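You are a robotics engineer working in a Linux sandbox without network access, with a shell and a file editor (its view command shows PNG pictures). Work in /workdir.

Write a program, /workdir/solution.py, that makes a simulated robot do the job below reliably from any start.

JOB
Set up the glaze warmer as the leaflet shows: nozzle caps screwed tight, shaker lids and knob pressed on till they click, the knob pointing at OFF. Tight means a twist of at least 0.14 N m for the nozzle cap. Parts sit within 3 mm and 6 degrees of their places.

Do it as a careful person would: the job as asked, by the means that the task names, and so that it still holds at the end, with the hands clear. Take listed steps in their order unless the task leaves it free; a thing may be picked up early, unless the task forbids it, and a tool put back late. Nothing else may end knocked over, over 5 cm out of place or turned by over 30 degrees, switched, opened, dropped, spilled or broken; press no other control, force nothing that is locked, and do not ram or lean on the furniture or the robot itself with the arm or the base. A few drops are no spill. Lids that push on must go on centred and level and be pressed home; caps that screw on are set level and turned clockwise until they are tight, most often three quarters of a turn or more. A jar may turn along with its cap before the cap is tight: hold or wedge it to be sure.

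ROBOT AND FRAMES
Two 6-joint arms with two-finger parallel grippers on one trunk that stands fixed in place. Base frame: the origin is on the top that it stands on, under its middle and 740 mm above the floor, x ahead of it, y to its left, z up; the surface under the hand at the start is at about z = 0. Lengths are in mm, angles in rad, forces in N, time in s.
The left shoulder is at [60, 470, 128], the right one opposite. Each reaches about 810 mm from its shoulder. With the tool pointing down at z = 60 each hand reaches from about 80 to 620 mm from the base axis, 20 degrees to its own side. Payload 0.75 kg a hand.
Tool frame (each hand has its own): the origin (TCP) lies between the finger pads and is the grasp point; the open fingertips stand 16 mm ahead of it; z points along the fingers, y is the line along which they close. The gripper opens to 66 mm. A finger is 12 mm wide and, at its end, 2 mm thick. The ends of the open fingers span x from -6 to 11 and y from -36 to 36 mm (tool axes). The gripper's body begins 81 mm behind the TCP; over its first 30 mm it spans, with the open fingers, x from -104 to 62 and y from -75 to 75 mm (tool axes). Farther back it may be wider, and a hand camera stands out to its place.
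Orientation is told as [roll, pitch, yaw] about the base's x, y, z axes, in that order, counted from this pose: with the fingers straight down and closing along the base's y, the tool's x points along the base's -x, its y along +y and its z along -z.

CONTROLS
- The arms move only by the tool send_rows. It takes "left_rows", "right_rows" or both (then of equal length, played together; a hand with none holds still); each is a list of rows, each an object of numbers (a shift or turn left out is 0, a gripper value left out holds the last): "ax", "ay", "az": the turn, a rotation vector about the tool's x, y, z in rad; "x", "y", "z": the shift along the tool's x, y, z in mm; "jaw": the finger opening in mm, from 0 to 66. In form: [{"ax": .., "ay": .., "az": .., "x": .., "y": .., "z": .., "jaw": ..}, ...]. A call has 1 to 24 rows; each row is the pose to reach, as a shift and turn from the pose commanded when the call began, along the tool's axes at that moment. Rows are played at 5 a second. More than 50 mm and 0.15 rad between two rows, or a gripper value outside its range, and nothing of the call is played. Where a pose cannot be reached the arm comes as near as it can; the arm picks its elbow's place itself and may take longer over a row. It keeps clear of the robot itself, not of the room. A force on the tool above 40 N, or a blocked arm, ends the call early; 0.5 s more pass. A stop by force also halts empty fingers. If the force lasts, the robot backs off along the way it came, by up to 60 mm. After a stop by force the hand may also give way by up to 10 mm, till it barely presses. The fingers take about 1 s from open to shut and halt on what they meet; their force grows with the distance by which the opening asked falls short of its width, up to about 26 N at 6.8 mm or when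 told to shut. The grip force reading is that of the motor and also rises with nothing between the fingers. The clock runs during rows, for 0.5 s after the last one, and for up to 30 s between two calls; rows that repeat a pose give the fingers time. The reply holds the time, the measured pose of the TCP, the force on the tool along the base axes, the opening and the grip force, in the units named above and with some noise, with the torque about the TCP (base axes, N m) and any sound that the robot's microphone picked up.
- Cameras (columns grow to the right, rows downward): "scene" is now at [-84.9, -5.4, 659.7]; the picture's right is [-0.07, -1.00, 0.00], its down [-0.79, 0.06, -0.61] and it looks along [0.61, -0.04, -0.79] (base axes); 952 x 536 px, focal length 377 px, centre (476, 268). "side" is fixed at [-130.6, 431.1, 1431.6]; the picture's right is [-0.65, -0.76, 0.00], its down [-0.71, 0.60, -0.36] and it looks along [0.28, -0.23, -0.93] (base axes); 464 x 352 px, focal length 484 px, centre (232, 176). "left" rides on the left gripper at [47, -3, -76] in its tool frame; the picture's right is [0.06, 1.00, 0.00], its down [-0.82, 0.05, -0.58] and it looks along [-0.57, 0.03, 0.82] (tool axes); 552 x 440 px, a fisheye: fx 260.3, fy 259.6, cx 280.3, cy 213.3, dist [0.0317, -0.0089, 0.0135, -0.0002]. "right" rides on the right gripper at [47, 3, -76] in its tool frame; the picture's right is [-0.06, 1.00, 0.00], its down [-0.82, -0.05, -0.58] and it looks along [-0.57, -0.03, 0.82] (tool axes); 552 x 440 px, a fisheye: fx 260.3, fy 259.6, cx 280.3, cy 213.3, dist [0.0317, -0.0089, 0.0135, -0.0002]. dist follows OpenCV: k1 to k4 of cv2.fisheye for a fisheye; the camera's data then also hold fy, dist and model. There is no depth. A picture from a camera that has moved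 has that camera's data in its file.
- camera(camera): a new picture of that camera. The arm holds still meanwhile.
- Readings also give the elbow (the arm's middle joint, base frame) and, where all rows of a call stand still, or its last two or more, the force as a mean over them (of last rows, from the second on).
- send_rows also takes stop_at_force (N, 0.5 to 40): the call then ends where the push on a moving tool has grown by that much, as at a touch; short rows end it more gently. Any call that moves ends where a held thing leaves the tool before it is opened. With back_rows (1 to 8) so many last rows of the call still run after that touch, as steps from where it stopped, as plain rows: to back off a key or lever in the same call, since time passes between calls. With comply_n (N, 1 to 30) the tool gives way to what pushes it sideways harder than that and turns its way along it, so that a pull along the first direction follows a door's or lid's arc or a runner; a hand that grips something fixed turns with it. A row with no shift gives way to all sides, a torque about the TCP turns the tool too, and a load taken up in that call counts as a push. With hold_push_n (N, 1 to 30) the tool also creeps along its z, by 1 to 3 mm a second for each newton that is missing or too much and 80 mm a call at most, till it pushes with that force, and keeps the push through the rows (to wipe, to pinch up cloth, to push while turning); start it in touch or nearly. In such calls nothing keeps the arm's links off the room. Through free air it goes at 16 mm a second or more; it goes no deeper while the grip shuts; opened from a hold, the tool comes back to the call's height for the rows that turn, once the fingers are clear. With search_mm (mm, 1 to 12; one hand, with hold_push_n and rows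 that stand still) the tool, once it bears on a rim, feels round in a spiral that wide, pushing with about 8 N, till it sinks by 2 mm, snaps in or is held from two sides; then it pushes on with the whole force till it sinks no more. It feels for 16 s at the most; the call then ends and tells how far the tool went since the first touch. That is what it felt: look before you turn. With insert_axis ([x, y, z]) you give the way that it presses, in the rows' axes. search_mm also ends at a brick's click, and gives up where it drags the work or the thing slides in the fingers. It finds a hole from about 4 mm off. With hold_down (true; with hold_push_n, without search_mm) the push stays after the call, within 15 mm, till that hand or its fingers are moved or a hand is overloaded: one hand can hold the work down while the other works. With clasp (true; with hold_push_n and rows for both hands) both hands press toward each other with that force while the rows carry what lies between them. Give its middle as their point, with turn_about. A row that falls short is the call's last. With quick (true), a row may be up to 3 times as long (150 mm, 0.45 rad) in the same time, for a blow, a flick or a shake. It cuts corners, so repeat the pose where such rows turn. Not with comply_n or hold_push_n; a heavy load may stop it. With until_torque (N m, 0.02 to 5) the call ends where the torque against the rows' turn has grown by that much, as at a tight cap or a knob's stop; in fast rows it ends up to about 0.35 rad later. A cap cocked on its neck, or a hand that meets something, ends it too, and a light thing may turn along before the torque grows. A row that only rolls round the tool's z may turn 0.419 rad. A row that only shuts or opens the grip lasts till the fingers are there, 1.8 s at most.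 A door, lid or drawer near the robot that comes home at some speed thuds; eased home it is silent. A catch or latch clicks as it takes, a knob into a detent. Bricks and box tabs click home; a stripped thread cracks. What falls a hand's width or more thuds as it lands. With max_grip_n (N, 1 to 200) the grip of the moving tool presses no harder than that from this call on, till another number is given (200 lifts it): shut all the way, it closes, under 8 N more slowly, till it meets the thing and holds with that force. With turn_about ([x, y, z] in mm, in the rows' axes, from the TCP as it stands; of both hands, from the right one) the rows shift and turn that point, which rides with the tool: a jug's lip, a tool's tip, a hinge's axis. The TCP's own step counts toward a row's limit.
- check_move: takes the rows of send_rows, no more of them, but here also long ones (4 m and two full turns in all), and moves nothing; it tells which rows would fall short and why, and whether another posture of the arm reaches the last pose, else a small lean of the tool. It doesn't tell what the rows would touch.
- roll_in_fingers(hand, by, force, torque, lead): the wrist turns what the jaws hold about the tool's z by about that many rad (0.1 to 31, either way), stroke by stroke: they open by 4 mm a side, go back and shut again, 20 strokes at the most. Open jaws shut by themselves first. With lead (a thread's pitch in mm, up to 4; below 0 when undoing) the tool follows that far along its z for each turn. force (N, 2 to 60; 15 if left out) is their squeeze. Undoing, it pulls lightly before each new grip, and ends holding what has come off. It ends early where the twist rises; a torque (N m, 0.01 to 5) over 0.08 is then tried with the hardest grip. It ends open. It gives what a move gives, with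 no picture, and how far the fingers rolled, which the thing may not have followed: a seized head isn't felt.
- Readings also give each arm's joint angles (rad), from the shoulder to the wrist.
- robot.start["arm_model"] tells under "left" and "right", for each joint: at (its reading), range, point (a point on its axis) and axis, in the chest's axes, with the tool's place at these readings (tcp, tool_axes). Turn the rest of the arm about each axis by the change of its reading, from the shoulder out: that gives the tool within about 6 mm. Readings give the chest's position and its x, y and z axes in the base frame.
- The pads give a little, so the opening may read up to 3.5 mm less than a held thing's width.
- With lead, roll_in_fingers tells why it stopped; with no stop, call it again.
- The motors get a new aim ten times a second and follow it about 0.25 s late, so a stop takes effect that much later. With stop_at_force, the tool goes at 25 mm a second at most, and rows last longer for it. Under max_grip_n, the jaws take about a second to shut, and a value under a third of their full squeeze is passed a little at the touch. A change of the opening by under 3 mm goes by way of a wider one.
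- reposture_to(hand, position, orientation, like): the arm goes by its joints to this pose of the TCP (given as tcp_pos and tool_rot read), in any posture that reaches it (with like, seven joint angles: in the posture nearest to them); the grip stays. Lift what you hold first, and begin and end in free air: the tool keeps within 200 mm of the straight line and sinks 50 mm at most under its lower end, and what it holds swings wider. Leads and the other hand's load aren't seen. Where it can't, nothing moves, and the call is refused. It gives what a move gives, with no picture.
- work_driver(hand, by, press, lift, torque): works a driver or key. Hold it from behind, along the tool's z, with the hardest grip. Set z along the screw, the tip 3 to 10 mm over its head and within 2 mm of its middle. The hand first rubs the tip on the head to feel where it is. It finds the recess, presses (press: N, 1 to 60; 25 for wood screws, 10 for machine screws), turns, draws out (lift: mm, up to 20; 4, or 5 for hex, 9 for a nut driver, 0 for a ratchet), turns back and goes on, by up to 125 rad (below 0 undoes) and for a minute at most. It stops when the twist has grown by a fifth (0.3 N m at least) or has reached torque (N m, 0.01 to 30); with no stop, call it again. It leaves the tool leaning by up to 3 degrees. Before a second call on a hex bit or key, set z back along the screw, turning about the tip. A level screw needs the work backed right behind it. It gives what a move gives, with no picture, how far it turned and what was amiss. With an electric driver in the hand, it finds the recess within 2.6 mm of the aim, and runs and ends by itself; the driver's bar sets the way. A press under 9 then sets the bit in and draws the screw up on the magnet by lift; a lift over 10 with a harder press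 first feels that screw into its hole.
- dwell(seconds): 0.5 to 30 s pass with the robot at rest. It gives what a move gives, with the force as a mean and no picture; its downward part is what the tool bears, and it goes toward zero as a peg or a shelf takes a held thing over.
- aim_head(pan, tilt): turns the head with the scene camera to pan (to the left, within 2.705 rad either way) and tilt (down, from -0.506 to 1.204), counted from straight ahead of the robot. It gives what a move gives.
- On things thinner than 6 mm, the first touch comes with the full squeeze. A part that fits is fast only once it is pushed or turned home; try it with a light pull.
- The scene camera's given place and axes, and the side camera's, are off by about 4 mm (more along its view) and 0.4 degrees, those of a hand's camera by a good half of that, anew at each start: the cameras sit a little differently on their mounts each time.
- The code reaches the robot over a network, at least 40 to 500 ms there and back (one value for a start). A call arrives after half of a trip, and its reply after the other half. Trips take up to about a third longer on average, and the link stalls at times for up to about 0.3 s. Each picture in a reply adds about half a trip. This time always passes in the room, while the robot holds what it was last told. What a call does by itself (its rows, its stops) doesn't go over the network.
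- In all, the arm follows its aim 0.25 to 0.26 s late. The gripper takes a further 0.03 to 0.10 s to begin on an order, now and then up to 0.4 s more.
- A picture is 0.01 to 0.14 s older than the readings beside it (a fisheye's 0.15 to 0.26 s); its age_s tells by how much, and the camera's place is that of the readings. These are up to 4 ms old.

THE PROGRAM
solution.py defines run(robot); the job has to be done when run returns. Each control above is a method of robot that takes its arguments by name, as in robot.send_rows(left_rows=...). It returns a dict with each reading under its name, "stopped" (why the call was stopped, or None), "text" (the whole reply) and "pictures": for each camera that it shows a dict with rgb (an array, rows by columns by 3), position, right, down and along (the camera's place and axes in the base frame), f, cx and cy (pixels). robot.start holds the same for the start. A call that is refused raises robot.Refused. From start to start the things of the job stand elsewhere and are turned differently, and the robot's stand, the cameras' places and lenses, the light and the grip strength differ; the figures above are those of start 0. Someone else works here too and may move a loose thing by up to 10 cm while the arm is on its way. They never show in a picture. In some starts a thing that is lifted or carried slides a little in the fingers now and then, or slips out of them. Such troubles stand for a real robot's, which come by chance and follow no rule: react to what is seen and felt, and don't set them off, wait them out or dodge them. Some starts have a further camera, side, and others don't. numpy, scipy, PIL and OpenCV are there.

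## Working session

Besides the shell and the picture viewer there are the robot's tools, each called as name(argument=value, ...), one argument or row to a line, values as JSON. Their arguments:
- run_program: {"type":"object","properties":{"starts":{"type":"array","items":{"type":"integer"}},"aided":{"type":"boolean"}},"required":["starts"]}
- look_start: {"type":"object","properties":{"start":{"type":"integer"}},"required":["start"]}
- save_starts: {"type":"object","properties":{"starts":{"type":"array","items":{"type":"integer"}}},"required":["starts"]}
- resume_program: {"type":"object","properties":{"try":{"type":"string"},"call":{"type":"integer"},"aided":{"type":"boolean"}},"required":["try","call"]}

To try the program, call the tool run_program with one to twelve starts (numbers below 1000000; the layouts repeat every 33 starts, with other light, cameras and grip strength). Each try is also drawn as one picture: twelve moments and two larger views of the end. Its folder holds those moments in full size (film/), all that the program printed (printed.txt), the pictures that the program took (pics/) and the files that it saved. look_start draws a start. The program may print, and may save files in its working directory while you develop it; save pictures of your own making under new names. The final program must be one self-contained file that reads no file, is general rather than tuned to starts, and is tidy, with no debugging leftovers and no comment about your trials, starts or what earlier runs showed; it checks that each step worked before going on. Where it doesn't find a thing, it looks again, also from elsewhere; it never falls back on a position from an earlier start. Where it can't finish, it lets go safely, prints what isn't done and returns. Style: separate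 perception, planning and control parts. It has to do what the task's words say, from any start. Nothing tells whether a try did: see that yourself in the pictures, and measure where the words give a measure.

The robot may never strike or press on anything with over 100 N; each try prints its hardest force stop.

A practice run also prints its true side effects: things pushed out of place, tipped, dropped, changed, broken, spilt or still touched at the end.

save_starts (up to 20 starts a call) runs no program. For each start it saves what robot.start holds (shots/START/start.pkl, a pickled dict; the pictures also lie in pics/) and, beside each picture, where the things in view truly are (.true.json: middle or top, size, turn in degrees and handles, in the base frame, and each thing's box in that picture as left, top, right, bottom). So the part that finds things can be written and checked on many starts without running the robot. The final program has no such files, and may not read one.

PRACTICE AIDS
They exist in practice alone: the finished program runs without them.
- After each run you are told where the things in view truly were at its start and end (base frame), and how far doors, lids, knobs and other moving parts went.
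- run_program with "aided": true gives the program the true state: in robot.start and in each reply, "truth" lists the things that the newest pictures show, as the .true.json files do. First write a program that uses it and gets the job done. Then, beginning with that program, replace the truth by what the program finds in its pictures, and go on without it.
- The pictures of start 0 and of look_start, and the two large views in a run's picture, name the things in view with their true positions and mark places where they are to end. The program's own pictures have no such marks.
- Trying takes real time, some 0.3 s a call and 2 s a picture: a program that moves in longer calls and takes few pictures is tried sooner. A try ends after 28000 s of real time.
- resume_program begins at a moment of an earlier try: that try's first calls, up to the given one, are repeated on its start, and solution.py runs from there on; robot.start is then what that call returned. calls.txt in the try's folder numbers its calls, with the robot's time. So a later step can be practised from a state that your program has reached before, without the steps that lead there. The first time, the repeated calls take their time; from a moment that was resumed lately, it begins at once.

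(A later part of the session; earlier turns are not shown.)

```bash
cd /workdir && grep -h -B7 -A9 "TEXT.*can't take that pose" runs/017_*/notes.txt | cut -c1-250 | head -75; sed -n 590,731p runs/031_start3015/calls.txt | awk '{printf "%s:%s:%s  ", $1,$2,substr($4,1,4)}'
```

```text
683 1400 TEXT send_rows heard: snap
683 1400   mv r 4 dq [  0.0  17.3  23.0   0.4 -40.5  -0.2] miss [-1.0 -4.9 -7.2 -0.5  6.3 -0.6] lead [-2.4  4.2  5.5  5.5 -9.1 -5.6] 0++0-0 touch F20
684 1400    load 0.65 [ 0.2 -0.9  0.1  1.8  0.0  2.2] 0.74 [-0.9  0.2  0.2  0.9  0.2  6.6]
684 1400    look r [ 0.1  0.2 -0.0  0.2 -0.6 -0.4] sd [0.0 0.0 0.0 0.1 0.1 0.1] warm0.86 shak0.83 blue0.80 shaknan yell0.71 red nan 
684 1400    pic 187 heat knob true [-46.0 -92.0  57.0] tilt 0 yaw -90.0 est-true [1.4 0.3 2.1] tilt 0.6
684 1400  PECK heat knob 0 -7.6 -7.3
685 1401  press 10 True 1.9 [1.8, 2.1, 16.9]
686 1403 TEXT send_rows right hand out of reach, approached as far as the arm can: row 1 (row 1: the arm can't take that pose from this posture; short by 0.0 mm and 0.052 rad)
686 1403 PRINT a pose was out of reach
687 1403    load 0.76 [-0.2  0.6  0.2 -0.0  0.2  0.5] 0.77 [-0.3  0.9  0.6 -0.1  0.2  0.8]
687 1403    look r [ 0.1  0.4 -0.0  0.5 -0.4 -0.6] sd [0.0 0.1 0.0 0.1 0.1 0.1] warm0.89 blue0.78 yell0.67 red nan 
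687 1403    pic 188 heat knob true [-46.0 -92.0  57.0] tilt 0 yaw -90.0 est-true [0.9 0.1 0.7] tilt 0.5
690 1408   mv r 5 dq [  -5.2  -58.4 -107.1    0.4  169.1   -4.0] miss [-4.0 -0.9 -5.3  5.3  4.5 -3.5] lead [  0.2 -37.0 -14.4   1.9   3.2  -5.3] ---0+0 free F9
691 1408    look r [ 0.0  0.1  0.0  0.5 -0.6 -0.1] sd [0.0 0.1 0.0 0.1 0.1 0.1] warm0.87 heat0.79 pand0.95 shak0.80 well0.82 stranan blue0.76 shak0.82 
691 1408    pic 189 heat knob true [-46.0 -92.0  57.0] tilt 0 yaw -90.0 est-true [0.7 0.4 0.1] tilt 0.9
691 1408  confirm heat knob 0.79 0.78 [-0.7 -0.5  0.4  0.1  0.3  0.5] [-0.6 -0.8  0.3  0.5  0.3  1.8]
691 1408 SEATED heat knob
--
591 1331   mv l 4 dq [  0.7  18.9  32.2   1.8 -51.6  -2.6] miss [-0.2  3.3 -2.6  1.2 -2.1 -7.7] lead [-1.9  1.7  6.1  7.0 -5.1 -5.5] 0++0-0 touch F10
592 1331    load 0.71 [ 0.1  0.3 -0.4 -1.3  0.0 -0.5] 0.73 [-0.2  0.2 -1.2 -1.3  0.1 -0.5]
592 1331    look l [-0.0 -0.0 -0.0 -0.2 -0.0 -0.0] sd [0.0 0.0 0.0 0.1 0.1 0.1] warm0.86 red 0.86 yell0.91 nozznan stra0.94 blue0.78 well0.65 nozz0.68 
592 1331    pic 163 shaker lid true [-53.0  97.0 105.0] tilt 0 yaw -128.0 est-true [-0.5 -0.0  0.3] tilt 0.3
592 1331  PECK lid of the red shaker 0 -7.2 -7.0
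593 1334 TEXT send_rows heard: snap
593 1334  press 10 True -0.4 [0.9, -8.7, 21.7]
594 1336 TEXT send_rows left hand out of reach, approached as far as the arm can: row 1 (row 1: the arm can't take that pose from this posture; short by 0.0 mm and 0.052 rad)
594 1336 PRINT a pose was out of reach
595 1336    load 0.77 [ 0.3  0.4 -0.6 -1.5 -0.3 -0.3] 0.77 [ 0.5  0.4 -0.5 -1.5 -0.3 -0.3]
595 1336    look l [ 0.0 -0.1  0.0 -0.1 -0.3  0.2] sd [0.0 0.0 0.0 0.1 0.1 0.1] warm0.86 red 0.85 yell0.91 nozz0.60 stra0.90 blue0.75 well0.65 nozz0.72 
595 1336    pic 164 shaker lid true [-53.0  99.0 104.0] tilt 0 yaw -128.0 est-true [-0.7 -0.7  0.3] tilt 0.3
598 1342   mv l 6 dq [ -10.5 -112.6 -105.5   -3.4  221.6    3.6] miss [-7.3  6.7 -1.3  3.7  3.6 -7.7] lead [ -0.7 -24.2 -12.7  -2.8  -2.7  -5.5] ---0+0 free F9
599 1342    look l [ 0.0 -0.0 -0.0 -0.1 -0.2  0.5] sd [0.0 0.0 0.0 0.1 0.1 0.1] warm0.89 shak0.69 red 0.77 chocnan yell0.85 nozz0.71 stra0.89 well0.73 
599 1342    pic 165 shaker lid true [-53.0  99.0 104.0] tilt 0 yaw -128.0 est-true [-0.6 -0.5  0.5] tilt 0.5
599 1342  confirm shaker lid 0.69 0.72 [ 0.5 -0.3 -1.0 -0.3  1.0 -0.0] [ 1.0 -0.3  0.0 -0.4  1.5  0.5]
599 1342 SEATED lid of the red shaker
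--
670 1487   mv r 4 dq [  0.1   0.6  39.8   1.7 -41.4  -2.9] miss [ 2.0 -4.4  7.6  1.0 -6.5 -1.1] lead [ 3.4 -7.4 -4.7  1.3  0.9 -0.3] 00+0-0 touch F15
671 1487    load 0.74 [ 0.2  0.1  0.1 -0.2 -0.0 -0.4] 0.74 [ 0.4  0.2  0.1 -0.1 -0.1 -0.5]
671 1487    look r [ 0.1 -0.0 -0.1 -0.3  0.3 -0.2] sd [0.0 0.1 0.0 0.1 0.1 0.1] warm0.87 blue0.85 pand0.92 shak0.82 well0.85 stranan yellnan shak0.87 
671 1487    pic 184 shaker lid true [-53.0 -21.0 105.0] tilt 2 yaw 86.0 est-true [-1.6 -0.8  0.8] tilt 0.8
671 1487  PECK lid of the blue shaker 1 -7.1 -6.5
672 1490 TEXT send_rows heard: snap
672 1490  press 10 True -0.5 [3.2, 22.7, 19.8]
673 1492 TEXT send_rows right hand out of reach, approached as far as the arm can: row 1 (row 1: the arm can't take that pose from this posture; short by 0.0 mm and 0.07 rad)
673 1492 PRINT a pose was out of reach
674 1492    load 0.72 [-0.1  0.9 -0.4 -1.7  0.3 -0.2] 0.74 [-0.7  0.9 -1.7 -1.8  0.3 -0.1]
674 1492    look r [-0.1  0.1  0.1  0.2 -0.1  0.3] sd [0.0 0.0 0.0 0.1 0.1 0.1] warm0.88 blue0.85 pand0.91 shak0.82 well0.73 stranan yellnan shak0.90 
674 1492    pic 185 shaker lid true [-53.0 -22.0 104.0] tilt 0 yaw 85.0 est-true [-0.8 -0.5  0.7] tilt 1.1
677 1498   mv r 5 dq [ -4.3 -66.1 -59.4  -2.3 125.9   1.9] miss [ 1.8 -5.8  6.7 -4.7 -8.1  7.5] lead [ -5.2 -43.6 -24.8  -0.5  10.0  -2.0] ---0+0 free F8
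678 1498    look r [-0.2 -0.0  0.0  0.4  0.0  0.2] sd [0.0 0.0 0.0 0.1 0.1 0.1] warm0.89 shak0.72 nozz0.71 ther0.79 pand0.87 blue0.73 shak0.71 well0.69 
678 1498    pic 186 shaker lid true [-53.0 -22.0 104.0] tilt 0 yaw 85.0 est-true [-0.8 -0.5  0.5] tilt 0.9
678 1498  confirm shaker lid 0.72 0.73 [-0.9 -0.3  0.2 -0.0 -0.5  0.1] [-1.1 -0.5 -0.0  0.0 -0.6  0.2]
678 1498 SEATED lid of the blue shaker
--
709 1585   mv l 4 dq [  0.1  14.6  21.5   0.4 -36.1  -0.6] miss [-0.5 -1.1 -3.8  1.0  7.2 -0.2] lead [ 1.0 -5.6  5.6 -0.8 -6.7 -0.2] 0++0-0 touch F7
710 1585    load 0.72 [ 0.5  0.1 -0.1 -0.4 -0.1 -0.5] 0.72 [ 0.5  0.1 -0.2 -0.4 -0.1 -0.5]
710 1585    look l [-0.1 -0.1  0.0  0.3  0.3  0.1] sd [0.1 0.0 0.0 0.1 0.1 0.1] warm0.83 shak0.77 blue0.80 yellnan 
710 1585    pic 195 heat knob true [-44.0 -92.0  61.0] tilt 1 yaw -90.0 est-true [-1.1  0.3 -0.1] tilt 0.3
710 1585  PECK heat knob 0 -5.8 -5.6
711 1588 TEXT send_rows heard: snap
711 1588  press 10 True -0.4 [5.5, -16.8, 17.6]
712 1590 TEXT send_rows left hand out of reach, approached as far as the arm can: row 1 (row 1: the arm can't take that pose from this posture; short by 0.0 mm and 0.052 rad)
712 1590 PRINT a pose was out of reach
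713 1590    load 0.61 [ 0.9  0.3  0.2 -0.4 -0.3 -0.7] 0.63 [ 3.0 -1.7  0.1 -1.6 -1.1  0.2]
713 1590    look l [-0.0  0.4 -0.1  0.0  0.0  0.2] sd [0.1 0.0 0.0 0.0 0.1 0.1] warm0.80 blue0.73 yellnan 
713 1590    pic 196 heat knob true [-44.0 -92.0  57.0] tilt 0 yaw -90.0 est-true [-1.5  0.3 -0.1] tilt 0.3
716 1596   mv l 5 dq [ -2.5 -58.9 -99.5   0.4 151.0  -0.4] miss [ 0.9 -6.6 -3.1 -1.9  4.0  2.9] lead [ -0.7 -40.8 -16.7  -3.1   4.2   1.2] 0--0+0 free F7
717 1596    look l [-0.0  0.0  0.1 -0.2 -0.2  0.1] sd [0.0 0.1 0.0 0.1 0.1 0.1] warm0.83 heat0.79 shak0.76 blue0.76 shak0.83 yell0.67 shaknan red nan 
717 1596    pic 197 heat knob true [-44.0 -92.0  57.0] tilt 0 yaw -90.0 est-true [-1.4  0.4 -0.5] tilt 1.3
717 1596  confirm heat knob 0.79 0.79 [-0.1 -1.3  0.6  0.2  0.4 -0.1] [-0.2 -2.3  0.8  0.3  0.4 -0.2]
717 1596 SEATED heat knob
--
630 1281   mv r 4 dq [ -0.0  -5.9  57.0  -0.2 -52.1  -0.8] miss [ 0.8  0.9 -4.7  0.6  3.7 -0.6] lead [  4.1 -50.7   9.1  -4.3  -9.2  -3.9] 0-+0-0 touch F33
631 1281    load 0.82 [-0.8  0.1  1.0 -0.0  0.1 -1.6] 0.82 [-0.9  0.2  1.0  0.0  0.2 -1.6]
631 1281    look r [ 0.1 -0.0 -0.0  0.0  0.2  0.2] sd [0.0 0.1 0.0 0.1 0.1 0.1] warm0.81 bluenan shak0.78 yellnan stra0.96 well0.89 chocnan 
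590:1107.8:send  591:1109.2:send  592:1109.3:came  593:1110.9:send  594:1111.0:came  595:1112.6:send  596:1114.2:send  597:1114.4:came  598:1118.7:send  599:1121.7:send  600:1127.4:send  601:1127.5:came  602:1129.7:send  603:1129.8:came  604:1131.6:send  605:1133.6:send  606:1137.4:send  607:1140.6:send  608:1140.8:came  609:1143.2:send  610:1143.3:came  611:1145.5:send  612:1147.0:send  613:1148.4:send  614:1148.5:came  615:1150.2:send  616:1151.7:send  617:1151.8:came  618:1153.5:send  619:1154.4:repo  620:1156.0:send  621:1156.1:came  622:1161.2:send  623:1164.4:send  624:1164.5:came  625:1166.8:send  626:1166.9:came  627:1168.7:send  628:1170.1:send  629:1175.4:send  630:1175.5:came  631:1177.9:send  632:1178.0:came  633:1180.2:send  634:1181.7:send  635:1183.1:send  636:1183.2:came  637:1185.2:send  638:1187.0:send  639:1187.1:came  640:1189.5:send  641:1190.9:send  642:1191.0:came  643:1192.7:send  644:1194.8:send  645:1194.9:came  646:1196.8:send  647:1197.7:repo  648:1199.3:send  649:1199.4:came  650:1204.7:send  651:1205.8:repo  652:1209.1:send  653:1209.2:came  654:1211.3:send  655:1211.5:came  656:1213.2:send  657:1214.6:send  658:1220.5:send  659:1220.7:came  660:1223.0:send  661:1223.1:came  662:1225.2:send  663:1226.6:send  664:1228.0:send  665:1228.1:came  666:1229.8:send  667:1231.7:send  668:1231.8:came  669:1233.5:send  670:1234.4:repo  671:1236.0:send  672:1236.1:came  673:1249.3:send  674:1253.1:send  675:1253.2:came  676:1255.0:send  677:1255.1:came  678:1256.9:send  679:1258.6:send  680:1260.0:send  681:1271.0:send  682:1275.4:send  683:1275.5:came  684:1277.4:send  685:1278.5:send  686:1279.5:send  687:1280.9:send  688:1282.8:send  689:1282.9:came  690:1288.3:send  691:1289.4:repo  692:1294.2:send  693:1294.3:came  694:1296.6:send  695:1296.7:came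  696:1298.5:send  697:1300.0:send  698:1303.8:send  699:1307.0:send  700:1307.2:came  701:1309.5:send  702:1309.6:came  703:1311.6:send  704:1313.0:send  705:1314.4:send  706:1315.8:send  707:1317.3:send  708:1318.7:send  709:1318.8:came  710:1320.3:send  711:1322.2:send  712:1322.3:came  713:1323.9:send  714:1324.8:repo  715:1326.4:send  716:1326.5:came  717:1332.6:send  718:1332.7:came  719:1335.2:send  720:1335.3:came  721:1338.2:send  722:1338.4:came  723:1341.7:send  724:1341.8:came  725:1344.4:send  726:1344.5:came  727:1347.1:send  728:1347.2:came  729:1350.4:send  730:1350.5:came  731:1355.0:send  
```

run_program(
  starts=[3020,3021,3022,3023,3025,3026,3030,3031,3034,3035,3036,3039],
)

```text
start 3020: the program ran to its end; ended at 1231 s after 675 calls; force stops 0; side effects: none; picture: runs/032_start3020/film.png
truly, at the start (base frame, mm): water insert middle [470.0, 389.0, 55.0], turned -104.0 degrees; well plate middle [320.0, 315.0, 31.0], turned -90.0 degrees; chocolate glaze bottle middle [127.0, 353.0, 59.0], turned 114.0 degrees; strawberry glaze bottle middle [430.0, 159.0, 71.0], turned 93.0 degrees; pandan glaze bottle middle [82.0, 197.0, 21.0], turned 94.0 degrees; red sugar shaker middle [131.0, -170.0, 30.0], turned -161.0 degrees; yellow sugar shaker middle [227.0, -227.0, 42.0], turned -157.0 degrees; blue sugar shaker middle [198.0, -373.0, 42.0], turned -122.0 degrees; dial thermometer middle [479.0, -342.0, 17.0], turned -128.0 degrees; nozzle cap middle [375.0, -201.0, 33.0], turned -90.0 degrees; nozzle cap middle [369.0, -292.0, 33.0], turned -106.0 degrees; nozzle cap middle [326.0, -407.0, 21.0], turned 72.0 degrees; shaker lid middle [300.0, -161.0, 20.0], turned -178.0 degrees; shaker lid middle [297.0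, -253.0, 20.0], turned -90.0 degrees; shaker lid middle [283.0, -332.0, 20.0], turned 43.0 degrees; heat knob middle [444.0, -200.0, 23.0], turned -90.0 degrees
truly, at the end (base frame, mm): water insert middle [317.0, 29.0, 77.0], turned 90.0 degrees; well plate middle [317.0, 29.0, 97.0], turned -91.0 degrees; chocolate glaze bottle middle [318.0, 104.0, 97.0], turned 179.0 degrees; strawberry glaze bottle middle [317.0, 44.0, 97.0], turned 89.0 degrees; pandan glaze bottle middle [317.0, -16.0, 97.0], turned -94.0 degrees; red sugar shaker middle [222.0, 128.0, 74.0], turned -171.0 degrees; yellow sugar shaker middle [222.0, 68.0, 74.0], turned -156.0 degrees; blue sugar shaker middle [222.0, 7.0, 74.0], turned -40.0 degrees; dial thermometer middle [317.0, -59.0, 87.0], turned 93.0 degrees; nozzle cap middle [318.0, 104.0, 165.0], turned -36.0 degrees; nozzle cap middle [317.0, 44.0, 165.0], turned -56.0 degrees; nozzle cap middle [317.0, -16.0, 165.0], turned 35.0 degrees; shaker lid middle [222.0, 128.0, 104.0], turned -67.0 degrees; shaker lid middle [222.0, 68.0, 104.0], turned -33.0 degrees; shaker lid middle [222.0, 7.0, 104.0], turned 99.0 degrees; heat knob middle [230.0, -62.0, 57.0], turned -90.0 degrees
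The cap of the chocolate bottle binds at 0.53 N m.
The cap of the strawberry bottle binds at 0.33 N m.
The cap of the pandan bottle binds at 0.50 N m.
Setback: the shaker lid isn't where it was.
The glaze warmer is set up.

start 3021: the program ran to its end; ended at 1337 s after 747 calls; force stops 0; side effects: none; picture: runs/032_start3021/film.png
truly, at the start (base frame, mm): water insert middle [505.0, 332.0, 55.0], turned -85.0 degrees; well plate middle [370.0, 265.0, 31.0], turned -90.0 degrees; chocolate glaze bottle middle [124.0, 315.0, 21.0], turned -12.0 degrees; strawberry glaze bottle middle [221.0, 508.0, 21.0], turned 4.0 degrees; pandan glaze bottle middle [283.0, 208.0, 71.0], turned 173.0 degrees; red sugar shaker middle [166.0, -234.0, 20.0], turned 89.0 degrees; yellow sugar shaker middle [227.0, -303.0, 42.0], turned 4.0 degrees; blue sugar shaker middle [227.0, -410.0, 42.0], turned 82.0 degrees; dial thermometer middle [580.0, -336.0, 10.0], turned -25.0 degrees; nozzle cap middle [451.0, -233.0, 33.0], turned -30.0 degrees; nozzle cap middle [414.0, -313.0, 33.0], turned -51.0 degrees; nozzle cap middle [425.0, -381.0, 33.0], turned -90.0 degrees; shaker lid middle [313.0, -221.0, 20.0], turned -115.0 degrees; shaker lid middle [347.0, -303.0, 20.0], turned -90.0 degrees; shaker lid middle [347.0, -381.0, 20.0], turned -90.0 degrees; heat knob middle [470.0, -138.0, 23.0], turned -37.0 degrees
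truly, at the end (base frame, mm): water insert middle [368.0, -19.0, 77.0], turned -91.0 degrees; well plate middle [368.0, -19.0, 97.0], turned -91.0 degrees; chocolate glaze bottle middle [368.0, 56.0, 97.0], turned 179.0 degrees; strawberry glaze bottle middle [368.0, -4.0, 97.0], turned 89.0 degrees; pandan glaze bottle middle [367.0, -64.0, 97.0], turned 176.0 degrees; red sugar shaker middle [272.0, 79.0, 74.0], turned -40.0 degrees; yellow sugar shaker middle [272.0, 18.0, 74.0], turned 75.0 degrees; blue sugar shaker middle [272.0, -42.0, 74.0], turned -173.0 degrees; dial thermometer middle [365.0, -107.0, 87.0], turned 70.0 degrees; nozzle cap middle [368.0, 56.0, 165.0], turned -61.0 degrees; nozzle cap middle [368.0, -4.0, 165.0], turned -14.0 degrees; nozzle cap middle [367.0, -64.0, 165.0], turned 41.0 degrees; shaker lid middle [272.0, 79.0, 104.0], turned -85.0 degrees; shaker lid middle [272.0, 18.0, 104.0], turned 30.0 degrees; shaker lid middle [272.0, -42.0, 104.0], turned -21.0 degrees; heat knob middle [280.0, -112.0, 57.0], turned -90.0 degrees
The cap of the chocolate bottle binds at 0.31 N m.
The cap of the strawberry bottle binds at 0.28 N m.
The cap of the pandan bottle binds at 0.27 N m.
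The glaze warmer is set up.

start 3022: the program ran to its end; ended at 1421 s after 677 calls; force stops 0; side effects: none; picture: runs/032_start3022/film.png
truly, at the start (base frame, mm): water insert middle [519.0, 345.0, 55.0], turned -66.0 degrees; well plate middle [370.0, 265.0, 31.0], turned -90.0 degrees; chocolate glaze bottle middle [271.0, 371.0, 71.0], turned -19.0 degrees; strawberry glaze bottle middle [105.0, 225.0, 21.0], turned -131.0 degrees; pandan glaze bottle middle [179.0, 320.0, 59.0], turned -146.0 degrees; red sugar shaker middle [156.0, -284.0, 20.0], turned -89.0 degrees; yellow sugar shaker middle [267.0, -303.0, 42.0], turned -90.0 degrees; blue sugar shaker middle [185.0, -417.0, 30.0], turned 118.0 degrees; dial thermometer middle [564.0, -424.0, 10.0], turned -180.0 degrees; nozzle cap middle [406.0, -209.0, 33.0], turned 15.0 degrees; nozzle cap middle [439.0, -358.0, 33.0], turned -89.0 degrees; nozzle cap middle [403.0, -458.0, 26.0], turned 123.0 degrees; shaker lid middle [288.0, -197.0, 20.0], turned 96.0 degrees; shaker lid middle [347.0, -303.0, 20.0], turned -90.0 degrees; shaker lid middle [330.0, -394.0, 20.0], turned -124.0 degrees; heat knob middle [541.0, -264.0, 17.0], turned 103.0 degrees
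truly, at the end (base frame, mm): water insert middle [367.0, -20.0, 77.0], turned -91.0 degrees; well plate middle [367.0, -19.0, 97.0], turned -91.0 degrees; chocolate glaze bottle middle [368.0, 55.0, 97.0], turned -91.0 degrees; strawberry glaze bottle middle [368.0, -5.0, 97.0], turned 179.0 degrees; pandan glaze bottle middle [367.0, -64.0, 97.0], turned -94.0 degrees; red sugar shaker middle [271.0, 79.0, 74.0], turned -172.0 degrees; yellow sugar shaker middle [271.0, 19.0, 74.0], turned -22.0 degrees; blue sugar shaker middle [271.0, -41.0, 74.0], turned -153.0 degrees; dial thermometer middle [367.0, -108.0, 87.0], turned 47.0 degrees; nozzle cap middle [368.0, 55.0, 165.0], turned -3.0 degrees; nozzle cap middle [368.0, -5.0, 165.0], turned -58.0 degrees; nozzle cap middle [367.0, -64.0, 165.0], turned -93.0 degrees; shaker lid middle [271.0, 79.0, 104.0], turned 100.0 degrees; shaker lid middle [271.0, 19.0, 104.0], turned -20.0 degrees; shaker lid middle [271.0, -41.0, 104.0], turned -135.0 degrees; heat knob middle [279.0, -111.0, 57.0], turned -91.0 degrees
The cap of the chocolate bottle binds at 0.37 N m.
The cap of the strawberry bottle binds at 0.38 N m.
The cap of the pandan bottle binds at 0.30 N m.
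The glaze warmer is set up.

start 3023: the program ran to its end; ended at 1437 s after 728 calls; force stops 0; side effects: none; picture: runs/032_start3023/film.png
truly, at the start (base frame, mm): water insert middle [516.0, 430.0, 55.0], turned 110.0 degrees; well plate middle [370.0, 365.0, 31.0], turned -90.0 degrees; chocolate glaze bottle middle [200.0, 582.0, 21.0], turned 41.0 degrees; strawberry glaze bottle middle [224.0, 362.0, 71.0], turned 90.0 degrees; pandan glaze bottle middle [179.0, 53.0, 59.0], turned 144.0 degrees; red sugar shaker middle [185.0, -134.0, 30.0], turned -107.0 degrees; yellow sugar shaker middle [169.0, -257.0, 30.0], turned 147.0 degrees; blue sugar shaker middle [260.0, -379.0, 30.0], turned 31.0 degrees; dial thermometer middle [328.0, -368.0, 10.0], turned 101.0 degrees; nozzle cap middle [419.0, -111.0, 33.0], turned 11.0 degrees; nozzle cap middle [425.0, -203.0, 33.0], turned -90.0 degrees; nozzle cap middle [442.0, -359.0, 21.0], turned 40.0 degrees; shaker lid middle [334.0, -106.0, 20.0], turned -54.0 degrees; shaker lid middle [332.0, -183.0, 20.0], turned 93.0 degrees; shaker lid middle [328.0, -314.0, 20.0], turned -94.0 degrees; heat knob middle [494.0, -151.0, 23.0], turned -90.0 degrees
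truly, at the end (base frame, mm): water insert middle [368.0, 80.0, 77.0], turned 89.0 degrees; well plate middle [368.0, 79.0, 97.0], turned -91.0 degrees; chocolate glaze bottle middle [368.0, 155.0, 97.0], turned 179.0 degrees; strawberry glaze bottle middle [368.0, 95.0, 97.0], turned -1.0 degrees; pandan glaze bottle middle [367.0, 34.0, 97.0], turned -93.0 degrees; red sugar shaker middle [272.0, 179.0, 74.0], turned -64.0 degrees; yellow sugar shaker middle [272.0, 119.0, 74.0], turned -149.0 degrees; blue sugar shaker middle [272.0, 58.0, 74.0], turned 123.0 degrees; dial thermometer middle [366.0, -9.0, 87.0], turned 35.0 degrees; nozzle cap middle [368.0, 155.0, 165.0], turned 71.0 degrees; nozzle cap middle [368.0, 95.0, 165.0], turned -26.0 degrees; nozzle cap middle [367.0, 34.0, 165.0], turned 32.0 degrees; shaker lid middle [272.0, 179.0, 104.0], turned -44.0 degrees; shaker lid middle [272.0, 119.0, 104.0], turned 144.0 degrees; shaker lid middle [272.0, 58.0, 104.0], turned -66.0 degrees; heat knob middle [279.0, -12.0, 57.0], turned -90.0 degrees
The cap of the chocolate bottle binds at 0.30 N m.
The cap of the strawberry bottle binds at 0.29 N m.
The cap of the pandan bottle binds at 0.36 N m.
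The glaze warmer is set up.

start 3025: the program ran to its end; ended at 1421 s after 743 calls; force stops 0; side effects: none; picture: runs/032_start3025/film.png
truly, at the start (base frame, mm): water insert middle [475.0, 365.0, 55.0], turned -90.0 degrees; well plate middle [370.0, 365.0, 31.0], turned -90.0 degrees; chocolate glaze bottle middle [154.0, -60.0, 21.0], turned 120.0 degrees; strawberry glaze bottle middle [185.0, 298.0, 59.0], turned -108.0 degrees; pandan glaze bottle middle [103.0, -145.0, 59.0], turned 161.0 degrees; red sugar shaker middle [239.0, -108.0, 42.0], turned -124.0 degrees; yellow sugar shaker middle [171.0, -197.0, 20.0], turned 90.0 degrees; blue sugar shaker middle [166.0, -266.0, 20.0], turned -92.0 degrees; dial thermometer middle [521.0, -304.0, 20.0], turned 69.0 degrees; nozzle cap middle [423.0, -108.0, 33.0], turned -6.0 degrees; nozzle cap middle [449.0, -196.0, 33.0], turned -18.0 degrees; nozzle cap middle [391.0, -358.0, 21.0], turned -112.0 degrees; shaker lid middle [337.0, -125.0, 20.0], turned -1.0 degrees; shaker lid middle [347.0, -203.0, 20.0], turned -90.0 degrees; shaker lid middle [330.0, -323.0, 20.0], turned 9.0 degrees; heat knob middle [513.0, -177.0, 23.0], turned 159.0 degrees
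truly, at the end (base frame, mm): water insert middle [368.0, 80.0, 77.0], turned -91.0 degrees; well plate middle [368.0, 81.0, 97.0], turned -91.0 degrees; chocolate glaze bottle middle [368.0, 156.0, 97.0], turned -1.0 degrees; strawberry glaze bottle middle [368.0, 96.0, 97.0], turned 178.0 degrees; pandan glaze bottle middle [367.0, 36.0, 97.0], turned 177.0 degrees; red sugar shaker middle [272.0, 179.0, 74.0], turned -106.0 degrees; yellow sugar shaker middle [273.0, 118.0, 74.0], turned 34.0 degrees; blue sugar shaker middle [271.0, 58.0, 74.0], turned -119.0 degrees; dial thermometer middle [366.0, -8.0, 87.0], turned 138.0 degrees; nozzle cap middle [368.0, 156.0, 165.0], turned 40.0 degrees; nozzle cap middle [368.0, 96.0, 165.0], turned 43.0 degrees; nozzle cap middle [367.0, 36.0, 165.0], turned -152.0 degrees; shaker lid middle [272.0, 179.0, 104.0], turned -55.0 degrees; shaker lid middle [273.0, 118.0, 104.0], turned 34.0 degrees; shaker lid middle [271.0, 58.0, 104.0], turned 33.0 degrees; heat knob middle [280.0, -12.0, 57.0], turned -90.0 degrees
The cap of the chocolate bottle binds at 0.38 N m.
The cap of the strawberry bottle binds at 0.36 N m.
The cap of the pandan bottle binds at 0.30 N m.
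Setback: the blue shaker isn't where it was.
The glaze warmer is set up.

start 3026: the program ran to its end; ended at 1420 s after 712 calls; force stops 0; side effects: none; picture: runs/032_start3026/film.png
truly, at the start (base frame, mm): water insert middle [509.0, 373.0, 51.0], turned -105.0 degrees; well plate middle [320.0, 315.0, 31.0], turned -90.0 degrees; chocolate glaze bottle middle [357.0, 575.0, 21.0], turned 147.0 degrees; strawberry glaze bottle middle [434.0, 88.0, 71.0], turned -76.0 degrees; pandan glaze bottle middle [57.0, 214.0, 21.0], turned -30.0 degrees; red sugar shaker middle [113.0, -162.0, 20.0], turned -90.0 degrees; yellow sugar shaker middle [194.0, -244.0, 42.0], turned 110.0 degrees; blue sugar shaker middle [220.0, -381.0, 42.0], turned 80.0 degrees; dial thermometer middle [380.0, -434.0, 10.0], turned -20.0 degrees; nozzle cap middle [407.0, -148.0, 33.0], turned -12.0 degrees; nozzle cap middle [385.0, -231.0, 33.0], turned 39.0 degrees; nozzle cap middle [371.0, -353.0, 33.0], turned -87.0 degrees; shaker lid middle [297.0, -175.0, 20.0], turned -90.0 degrees; shaker lid middle [289.0, -287.0, 20.0], turned 113.0 degrees; shaker lid middle [308.0, -400.0, 16.0], turned 9.0 degrees; heat knob middle [444.0, -200.0, 23.0], turned -90.0 degrees
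truly, at the end (base frame, mm): water insert middle [316.0, 30.0, 77.0], turned -91.0 degrees; well plate middle [316.0, 29.0, 97.0], turned -91.0 degrees; chocolate glaze bottle middle [318.0, 105.0, 97.0], turned 179.0 degrees; strawberry glaze bottle middle [317.0, 45.0, 97.0], turned -93.0 degrees; pandan glaze bottle middle [315.0, -16.0, 97.0], turned -4.0 degrees; red sugar shaker middle [221.0, 129.0, 74.0], turned 59.0 degrees; yellow sugar shaker middle [221.0, 69.0, 74.0], turned 131.0 degrees; blue sugar shaker middle [221.0, 9.0, 74.0], turned 165.0 degrees; dial thermometer middle [314.0, -59.0, 87.0], turned -150.0 degrees; nozzle cap middle [318.0, 105.0, 165.0], turned -49.0 degrees; nozzle cap middle [317.0, 45.0, 165.0], turned 73.0 degrees; nozzle cap middle [315.0, -16.0, 165.0], turned -54.0 degrees; shaker lid middle [221.0, 129.0, 104.0], turned -113.0 degrees; shaker lid middle [221.0, 69.0, 104.0], turned 134.0 degrees; shaker lid middle [221.0, 9.0, 104.0], turned 172.0 degrees; heat knob middle [227.0, -60.0, 57.0], turned -91.0 degrees
Setback: the chocolate bottle isn't where it was.
Setback: stopped in row 8 (left hand): the held thing left the tool; the commanded pose is now the measured one.
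The cap of the chocolate bottle binds at 0.37 N m.
The cap of the strawberry bottle binds at 0.34 N m.
The cap of the pandan bottle binds at 0.42 N m.
Setback: stopped in row 16 (left hand): the held thing left the tool; the commanded pose is now the measured one.
The glaze warmer is set up.

start 3030: the program ran to its end; ended at 1287 s after 728 calls; force stops 0; side effects: none; picture: runs/032_start3030/film.png
truly, at the start (base frame, mm): water insert middle [425.0, 315.0, 55.0], turned -90.0 degrees; well plate middle [320.0, 315.0, 31.0], turned -90.0 degrees; chocolate glaze bottle middle [196.0, 211.0, 71.0], turned 113.0 degrees; strawberry glaze bottle middle [73.0, 329.0, 21.0], turned -169.0 degrees; pandan glaze bottle middle [185.0, 276.0, 71.0], turned -12.0 degrees; red sugar shaker middle [217.0, -175.0, 42.0], turned -90.0 degrees; yellow sugar shaker middle [203.0, -273.0, 42.0], turned 89.0 degrees; blue sugar shaker middle [228.0, -328.0, 42.0], turned 1.0 degrees; dial thermometer middle [143.0, -232.0, 10.0], turned -32.0 degrees; nozzle cap middle [380.0, -200.0, 33.0], turned 26.0 degrees; nozzle cap middle [375.0, -253.0, 33.0], turned -90.0 degrees; nozzle cap middle [409.0, -439.0, 11.0], turned -176.0 degrees; shaker lid middle [297.0, -175.0, 20.0], turned -90.0 degrees; shaker lid middle [297.0, -253.0, 20.0], turned -90.0 degrees; shaker lid middle [326.0, -412.0, 8.0], turned -88.0 degrees; heat knob middle [453.0, -142.0, 23.0], turned -23.0 degrees
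truly, at the end (base frame, mm): water insert middle [317.0, 31.0, 77.0], turned -91.0 degrees; well plate middle [317.0, 30.0, 97.0], turned -91.0 degrees; chocolate glaze bottle middle [318.0, 106.0, 97.0], turned 89.0 degrees; strawberry glaze bottle middle [317.0, 45.0, 97.0], turned -92.0 degrees; pandan glaze bottle middle [317.0, -15.0, 97.0], turned -2.0 degrees; red sugar shaker middle [222.0, 128.0, 74.0], turned -128.0 degrees; yellow sugar shaker middle [221.0, 68.0, 74.0], turned 72.0 degrees; blue sugar shaker middle [222.0, 8.0, 74.0], turned 75.0 degrees; dial thermometer middle [314.0, -59.0, 87.0], turned 129.0 degrees; nozzle cap middle [318.0, 106.0, 165.0], turned 4.0 degrees; nozzle cap middle [317.0, 45.0, 165.0], turned -76.0 degrees; nozzle cap middle [317.0, -15.0, 165.0], turned 138.0 degrees; shaker lid middle [222.0, 128.0, 104.0], turned -112.0 degrees; shaker lid middle [221.0, 68.0, 104.0], turned -96.0 degrees; shaker lid middle [222.0, 8.0, 104.0], turned -98.0 degrees; heat knob middle [229.0, -61.0, 57.0], turned -91.0 degrees
Setback: a pose was out of reach.
Setback: a pose was out of reach.
The cap of the chocolate bottle binds at 0.37 N m.
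The cap of the strawberry bottle binds at 0.31 N m.
The cap of the pandan bottle binds at 0.41 N m.
The glaze warmer is set up.

start 3031: the program ran to its end; ended at 1360 s after 668 calls; force stops 0; side effects: none; picture: runs/032_start3031/film.png
truly, at the start (base frame, mm): water insert middle [488.0, 420.0, 55.0], turned -74.0 degrees; well plate middle [370.0, 365.0, 31.0], turned -90.0 degrees; chocolate glaze bottle middle [249.0, 529.0, 59.0], turned -108.0 degrees; strawberry glaze bottle middle [172.0, 298.0, 59.0], turned -97.0 degrees; pandan glaze bottle middle [501.0, 117.0, 71.0], turned 104.0 degrees; red sugar shaker middle [188.0, -117.0, 30.0], turned -178.0 degrees; yellow sugar shaker middle [157.0, -188.0, 20.0], turned 85.0 degrees; blue sugar shaker middle [265.0, -330.0, 42.0], turned 111.0 degrees; dial thermometer middle [498.0, -4.0, 22.0], turned -67.0 degrees; nozzle cap middle [451.0, -83.0, 33.0], turned -138.0 degrees; nozzle cap middle [452.0, -202.0, 33.0], turned -89.0 degrees; nozzle cap middle [413.0, -359.0, 26.0], turned 168.0 degrees; shaker lid middle [331.0, -93.0, 20.0], turned -96.0 degrees; shaker lid middle [368.0, -192.0, 20.0], turned 64.0 degrees; shaker lid middle [347.0, -281.0, 20.0], turned -90.0 degrees; heat knob middle [570.0, -161.0, 11.0], turned 157.0 degrees
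truly, at the end (base frame, mm): water insert middle [368.0, 79.0, 77.0], turned -91.0 degrees; well plate middle [368.0, 79.0, 97.0], turned -91.0 degrees; chocolate glaze bottle middle [369.0, 154.0, 97.0], turned -92.0 degrees; strawberry glaze bottle middle [368.0, 94.0, 97.0], turned -92.0 degrees; pandan glaze bottle middle [367.0, 34.0, 97.0], turned 86.0 degrees; red sugar shaker middle [271.0, 179.0, 74.0], turned -166.0 degrees; yellow sugar shaker middle [272.0, 118.0, 74.0], turned -57.0 degrees; blue sugar shaker middle [271.0, 59.0, 74.0], turned 130.0 degrees; dial thermometer middle [366.0, -10.0, 87.0], turned 90.0 degrees; nozzle cap middle [369.0, 154.0, 165.0], turned -31.0 degrees; nozzle cap middle [368.0, 94.0, 165.0], turned -25.0 degrees; nozzle cap middle [367.0, 34.0, 165.0], turned -45.0 degrees; shaker lid middle [271.0, 179.0, 104.0], turned -31.0 degrees; shaker lid middle [272.0, 118.0, 104.0], turned 155.0 degrees; shaker lid middle [271.0, 59.0, 104.0], turned -53.0 degrees; heat knob middle [278.0, -11.0, 57.0], turned -90.0 degrees
The cap of the chocolate bottle binds at 0.43 N m.
The cap of the strawberry bottle binds at 0.28 N m.
The cap of the pandan bottle binds at 0.30 N m.
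Setback: the heat knob isn't where it was.
The glaze warmer is set up.

start 3034: the program ran to its end; ended at 1258 s after 694 calls; force stops 0; side effects: none; picture: runs/032_start3034/film.png
truly, at the start (base frame, mm): water insert middle [555.0, 360.0, 53.0], turned -180.0 degrees; well plate middle [370.0, 315.0, 31.0], turned -90.0 degrees; chocolate glaze bottle middle [290.0, 246.0, 71.0], turned 88.0 degrees; strawberry glaze bottle middle [247.0, 399.0, 71.0], turned 160.0 degrees; pandan glaze bottle middle [624.0, 281.0, 21.0], turned -87.0 degrees; red sugar shaker middle [238.0, -157.0, 42.0], turned -121.0 degrees; yellow sugar shaker middle [273.0, -347.0, 42.0], turned -1.0 degrees; blue sugar shaker middle [273.0, -412.0, 30.0], turned -29.0 degrees; dial thermometer middle [524.0, -222.0, 17.0], turned 97.0 degrees; nozzle cap middle [425.0, -175.0, 33.0], turned -90.0 degrees; nozzle cap middle [470.0, -235.0, 33.0], turned -100.0 degrees; nozzle cap middle [446.0, -376.0, 33.0], turned 115.0 degrees; shaker lid middle [347.0, -175.0, 20.0], turned -90.0 degrees; shaker lid middle [309.0, -246.0, 20.0], turned 36.0 degrees; shaker lid middle [350.0, -383.0, 20.0], turned 133.0 degrees; heat knob middle [495.0, -135.0, 23.0], turned -8.0 degrees
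truly, at the end (base frame, mm): water insert middle [367.0, 31.0, 77.0], turned 89.0 degrees; well plate middle [367.0, 31.0, 97.0], turned -91.0 degrees; chocolate glaze bottle middle [368.0, 106.0, 97.0], turned -1.0 degrees; strawberry glaze bottle middle [367.0, 46.0, 97.0], turned -92.0 degrees; pandan glaze bottle middle [367.0, -14.0, 97.0], turned -4.0 degrees; red sugar shaker middle [272.0, 128.0, 74.0], turned -74.0 degrees; yellow sugar shaker middle [272.0, 69.0, 74.0], turned 21.0 degrees; blue sugar shaker middle [272.0, 8.0, 74.0], turned 71.0 degrees; dial thermometer middle [367.0, -59.0, 87.0], turned 53.0 degrees; nozzle cap middle [368.0, 106.0, 165.0], turned -12.0 degrees; nozzle cap middle [367.0, 46.0, 165.0], turned -35.0 degrees; nozzle cap middle [367.0, -14.0, 165.0], turned 161.0 degrees; shaker lid middle [272.0, 128.0, 104.0], turned -157.0 degrees; shaker lid middle [272.0, 69.0, 104.0], turned 48.0 degrees; shaker lid middle [272.0, 8.0, 104.0], turned -147.0 degrees; heat knob middle [279.0, -62.0, 57.0], turned -89.0 degrees
The cap of the chocolate bottle binds at 0.33 N m.
The cap of the strawberry bottle binds at 0.31 N m.
The cap of the pandan bottle binds at 0.37 N m.
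Setback: a pose was out of reach.
Setback: a pose was out of reach.
The glaze warmer is set up.

start 3035: the program ran to its end; ended at 1312 s after 739 calls; force stops 0; side effects: none; picture: runs/032_start3035/film.png
truly, at the start (base frame, mm): water insert middle [496.0, 409.0, 55.0], turned 89.0 degrees; well plate middle [370.0, 315.0, 31.0], turned -90.0 degrees; chocolate glaze bottle middle [237.0, 395.0, 71.0], turned -140.0 degrees; strawberry glaze bottle middle [256.0, 214.0, 71.0], turned 36.0 degrees; pandan glaze bottle middle [464.0, -7.0, 71.0], turned 11.0 degrees; red sugar shaker middle [183.0, -216.0, 30.0], turned 40.0 degrees; yellow sugar shaker middle [267.0, -253.0, 42.0], turned -90.0 degrees; blue sugar shaker middle [187.0, -359.0, 30.0], turned -114.0 degrees; dial thermometer middle [457.0, -76.0, 22.0], turned -26.0 degrees; nozzle cap middle [414.0, -193.0, 33.0], turned -122.0 degrees; nozzle cap middle [425.0, -253.0, 33.0], turned -90.0 degrees; nozzle cap middle [406.0, -414.0, 21.0], turned 8.0 degrees; shaker lid middle [347.0, -175.0, 20.0], turned -90.0 degrees; shaker lid middle [347.0, -253.0, 20.0], turned -90.0 degrees; shaker lid middle [298.0, -412.0, 8.0], turned 100.0 degrees; heat knob middle [489.0, -223.0, 23.0], turned -104.0 degrees
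truly, at the end (base frame, mm): water insert middle [367.0, 30.0, 77.0], turned 89.0 degrees; well plate middle [367.0, 30.0, 97.0], turned -91.0 degrees; chocolate glaze bottle middle [368.0, 105.0, 97.0], turned 179.0 degrees; strawberry glaze bottle middle [367.0, 45.0, 97.0], turned -1.0 degrees; pandan glaze bottle middle [367.0, -15.0, 97.0], turned -4.0 degrees; red sugar shaker middle [272.0, 128.0, 74.0], turned 14.0 degrees; yellow sugar shaker middle [271.0, 67.0, 74.0], turned -72.0 degrees; blue sugar shaker middle [272.0, 8.0, 74.0], turned -27.0 degrees; dial thermometer middle [366.0, -58.0, 87.0], turned -107.0 degrees; nozzle cap middle [368.0, 105.0, 165.0], turned -46.0 degrees; nozzle cap middle [367.0, 45.0, 165.0], turned -103.0 degrees; nozzle cap middle [367.0, -15.0, 165.0], turned 161.0 degrees; shaker lid middle [272.0, 128.0, 104.0], turned -148.0 degrees; shaker lid middle [271.0, 67.0, 104.0], turned -70.0 degrees; shaker lid middle [272.0, 8.0, 104.0], turned -36.0 degrees; heat knob middle [279.0, -62.0, 57.0], turned -91.0 degrees
The cap of the chocolate bottle binds at 0.34 N m.
The cap of the strawberry bottle binds at 0.30 N m.
The cap of the pandan bottle binds at 0.32 N m.
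Setback: the shaker lid has slid in the fingers.
The glaze warmer is set up.

start 3036: the program ran to its end; ended at 1420 s after 700 calls; force stops 0; side effects: none; picture: runs/032_start3036/film.png
truly, at the start (base frame, mm): water insert middle [461.0, 375.0, 55.0], turned -77.0 degrees; well plate middle [320.0, 315.0, 31.0], turned -90.0 degrees; chocolate glaze bottle middle [411.0, 160.0, 71.0], turned 77.0 degrees; strawberry glaze bottle middle [141.0, 230.0, 59.0], turned 71.0 degrees; pandan glaze bottle middle [134.0, 84.0, 59.0], turned -109.0 degrees; red sugar shaker middle [121.0, -190.0, 20.0], turned 90.0 degrees; yellow sugar shaker middle [107.0, -263.0, 20.0], turned 89.0 degrees; blue sugar shaker middle [148.0, -353.0, 30.0], turned -110.0 degrees; dial thermometer middle [465.0, -387.0, 15.0], turned 0.0 degrees; nozzle cap middle [375.0, -175.0, 33.0], turned -90.0 degrees; nozzle cap middle [375.0, -253.0, 33.0], turned -90.0 degrees; nozzle cap middle [384.0, -442.0, 12.0], turned 133.0 degrees; shaker lid middle [297.0, -175.0, 20.0], turned -90.0 degrees; shaker lid middle [310.0, -245.0, 20.0], turned 115.0 degrees; shaker lid middle [258.0, -375.0, 20.0], turned 140.0 degrees; heat knob middle [437.0, -228.0, 23.0], turned 78.0 degrees
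truly, at the end (base frame, mm): water insert middle [317.0, 30.0, 77.0], turned -90.0 degrees; well plate middle [317.0, 29.0, 97.0], turned -91.0 degrees; chocolate glaze bottle middle [318.0, 105.0, 97.0], turned 0.0 degrees; strawberry glaze bottle middle [318.0, 45.0, 97.0], turned 90.0 degrees; pandan glaze bottle middle [317.0, -16.0, 97.0], turned -93.0 degrees; red sugar shaker middle [221.0, 128.0, 74.0], turned 70.0 degrees; yellow sugar shaker middle [222.0, 68.0, 74.0], turned -101.0 degrees; blue sugar shaker middle [222.0, 7.0, 74.0], turned -67.0 degrees; dial thermometer middle [317.0, -60.0, 87.0], turned -130.0 degrees; nozzle cap middle [318.0, 105.0, 165.0], turned -149.0 degrees; nozzle cap middle [318.0, 45.0, 165.0], turned -66.0 degrees; nozzle cap middle [317.0, -16.0, 165.0], turned 107.0 degrees; shaker lid middle [221.0, 128.0, 104.0], turned -120.0 degrees; shaker lid middle [222.0, 68.0, 104.0], turned 119.0 degrees; shaker lid middle [222.0, 7.0, 104.0], turned -167.0 degrees; heat knob middle [229.0, -62.0, 57.0], turned -90.0 degrees
The cap of the chocolate bottle binds at 0.30 N m.
The cap of the strawberry bottle binds at 0.31 N m.
Setback: a pose was out of reach.
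Setback: a pose was out of reach.
The cap of the pandan bottle binds at 0.34 N m.
Setback: a pose was out of reach.
Setback: a pose was out of reach.
The glaze warmer is set up.

start 3039: the program ran to its end; ended at 1355 s after 720 calls; force stops 0; side effects: none; picture: runs/032_start3039/film.png
truly, at the start (base frame, mm): water insert middle [537.0, 434.0, 54.0], turned 29.0 degrees; well plate middle [370.0, 365.0, 31.0], turned -90.0 degrees; chocolate glaze bottle middle [152.0, 343.0, 21.0], turned 117.0 degrees; strawberry glaze bottle middle [248.0, 595.0, 21.0], turned -178.0 degrees; pandan glaze bottle middle [291.0, 401.0, 71.0], turned -15.0 degrees; red sugar shaker middle [182.0, -130.0, 30.0], turned 47.0 degrees; yellow sugar shaker middle [282.0, -178.0, 42.0], turned 45.0 degrees; blue sugar shaker middle [193.0, -221.0, 30.0], turned -61.0 degrees; dial thermometer middle [168.0, -328.0, 10.0], turned -25.0 degrees; nozzle cap middle [430.0, -92.0, 33.0], turned -73.0 degrees; nozzle cap middle [415.0, -190.0, 33.0], turned -18.0 degrees; nozzle cap middle [425.0, -281.0, 33.0], turned -90.0 degrees; shaker lid middle [347.0, -125.0, 20.0], turned -90.0 degrees; shaker lid middle [347.0, -203.0, 20.0], turned -90.0 degrees; shaker lid middle [347.0, -281.0, 20.0], turned -90.0 degrees; heat knob middle [477.0, -159.0, 23.0], turned -25.0 degrees
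truly, at the end (base frame, mm): water insert middle [367.0, 80.0, 77.0], turned -91.0 degrees; well plate middle [367.0, 81.0, 97.0], turned -91.0 degrees; chocolate glaze bottle middle [368.0, 156.0, 97.0], turned 89.0 degrees; strawberry glaze bottle middle [367.0, 96.0, 97.0], turned -92.0 degrees; pandan glaze bottle middle [367.0, 36.0, 97.0], turned -94.0 degrees; red sugar shaker middle [272.0, 178.0, 74.0], turned 63.0 degrees; yellow sugar shaker middle [272.0, 117.0, 74.0], turned 33.0 degrees; blue sugar shaker middle [271.0, 58.0, 74.0], turned -63.0 degrees; dial thermometer middle [367.0, -8.0, 87.0], turned 108.0 degrees; nozzle cap middle [368.0, 156.0, 165.0], turned 95.0 degrees; nozzle cap middle [367.0, 96.0, 165.0], turned 62.0 degrees; nozzle cap middle [367.0, 36.0, 165.0], turned -105.0 degrees; shaker lid middle [272.0, 178.0, 104.0], turned -11.0 degrees; shaker lid middle [272.0, 117.0, 104.0], turned 12.0 degrees; shaker lid middle [271.0, 58.0, 104.0], turned -70.0 degrees; heat knob middle [279.0, -12.0, 57.0], turned -90.0 degrees
Setback: the nozzle cap isn't where it was.
The cap of the chocolate bottle binds at 0.37 N m.
The cap of the strawberry bottle binds at 0.38 N m.
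The cap of the pandan bottle binds at 0.28 N m.
The glaze warmer is set up.
```

```bash
cd /workdir && md5sum solution.py /tmp/final_030.py && wc -l solution.py && python -m py_compile solution.py && grep -nE "open\(|imread|pickle|truth|imwrite|np\.load|np\.save" solution.py | head; ls runs | tail -14; ls runs/032_start3026
```

```text
ef9892c1766a0a7552140265af348130  solution.py
ef9892c1766a0a7552140265af348130  /tmp/final_030.py
2904 solution.py
031_start3018
031_start3019
032_start3020
032_start3021
032_start3022
032_start3023
032_start3025
032_start3026
032_start3030
032_start3031
032_start3034
032_start3035
032_start3036
032_start3039
calls.txt
film
film.png
pics
printed.txt
solution.py
```

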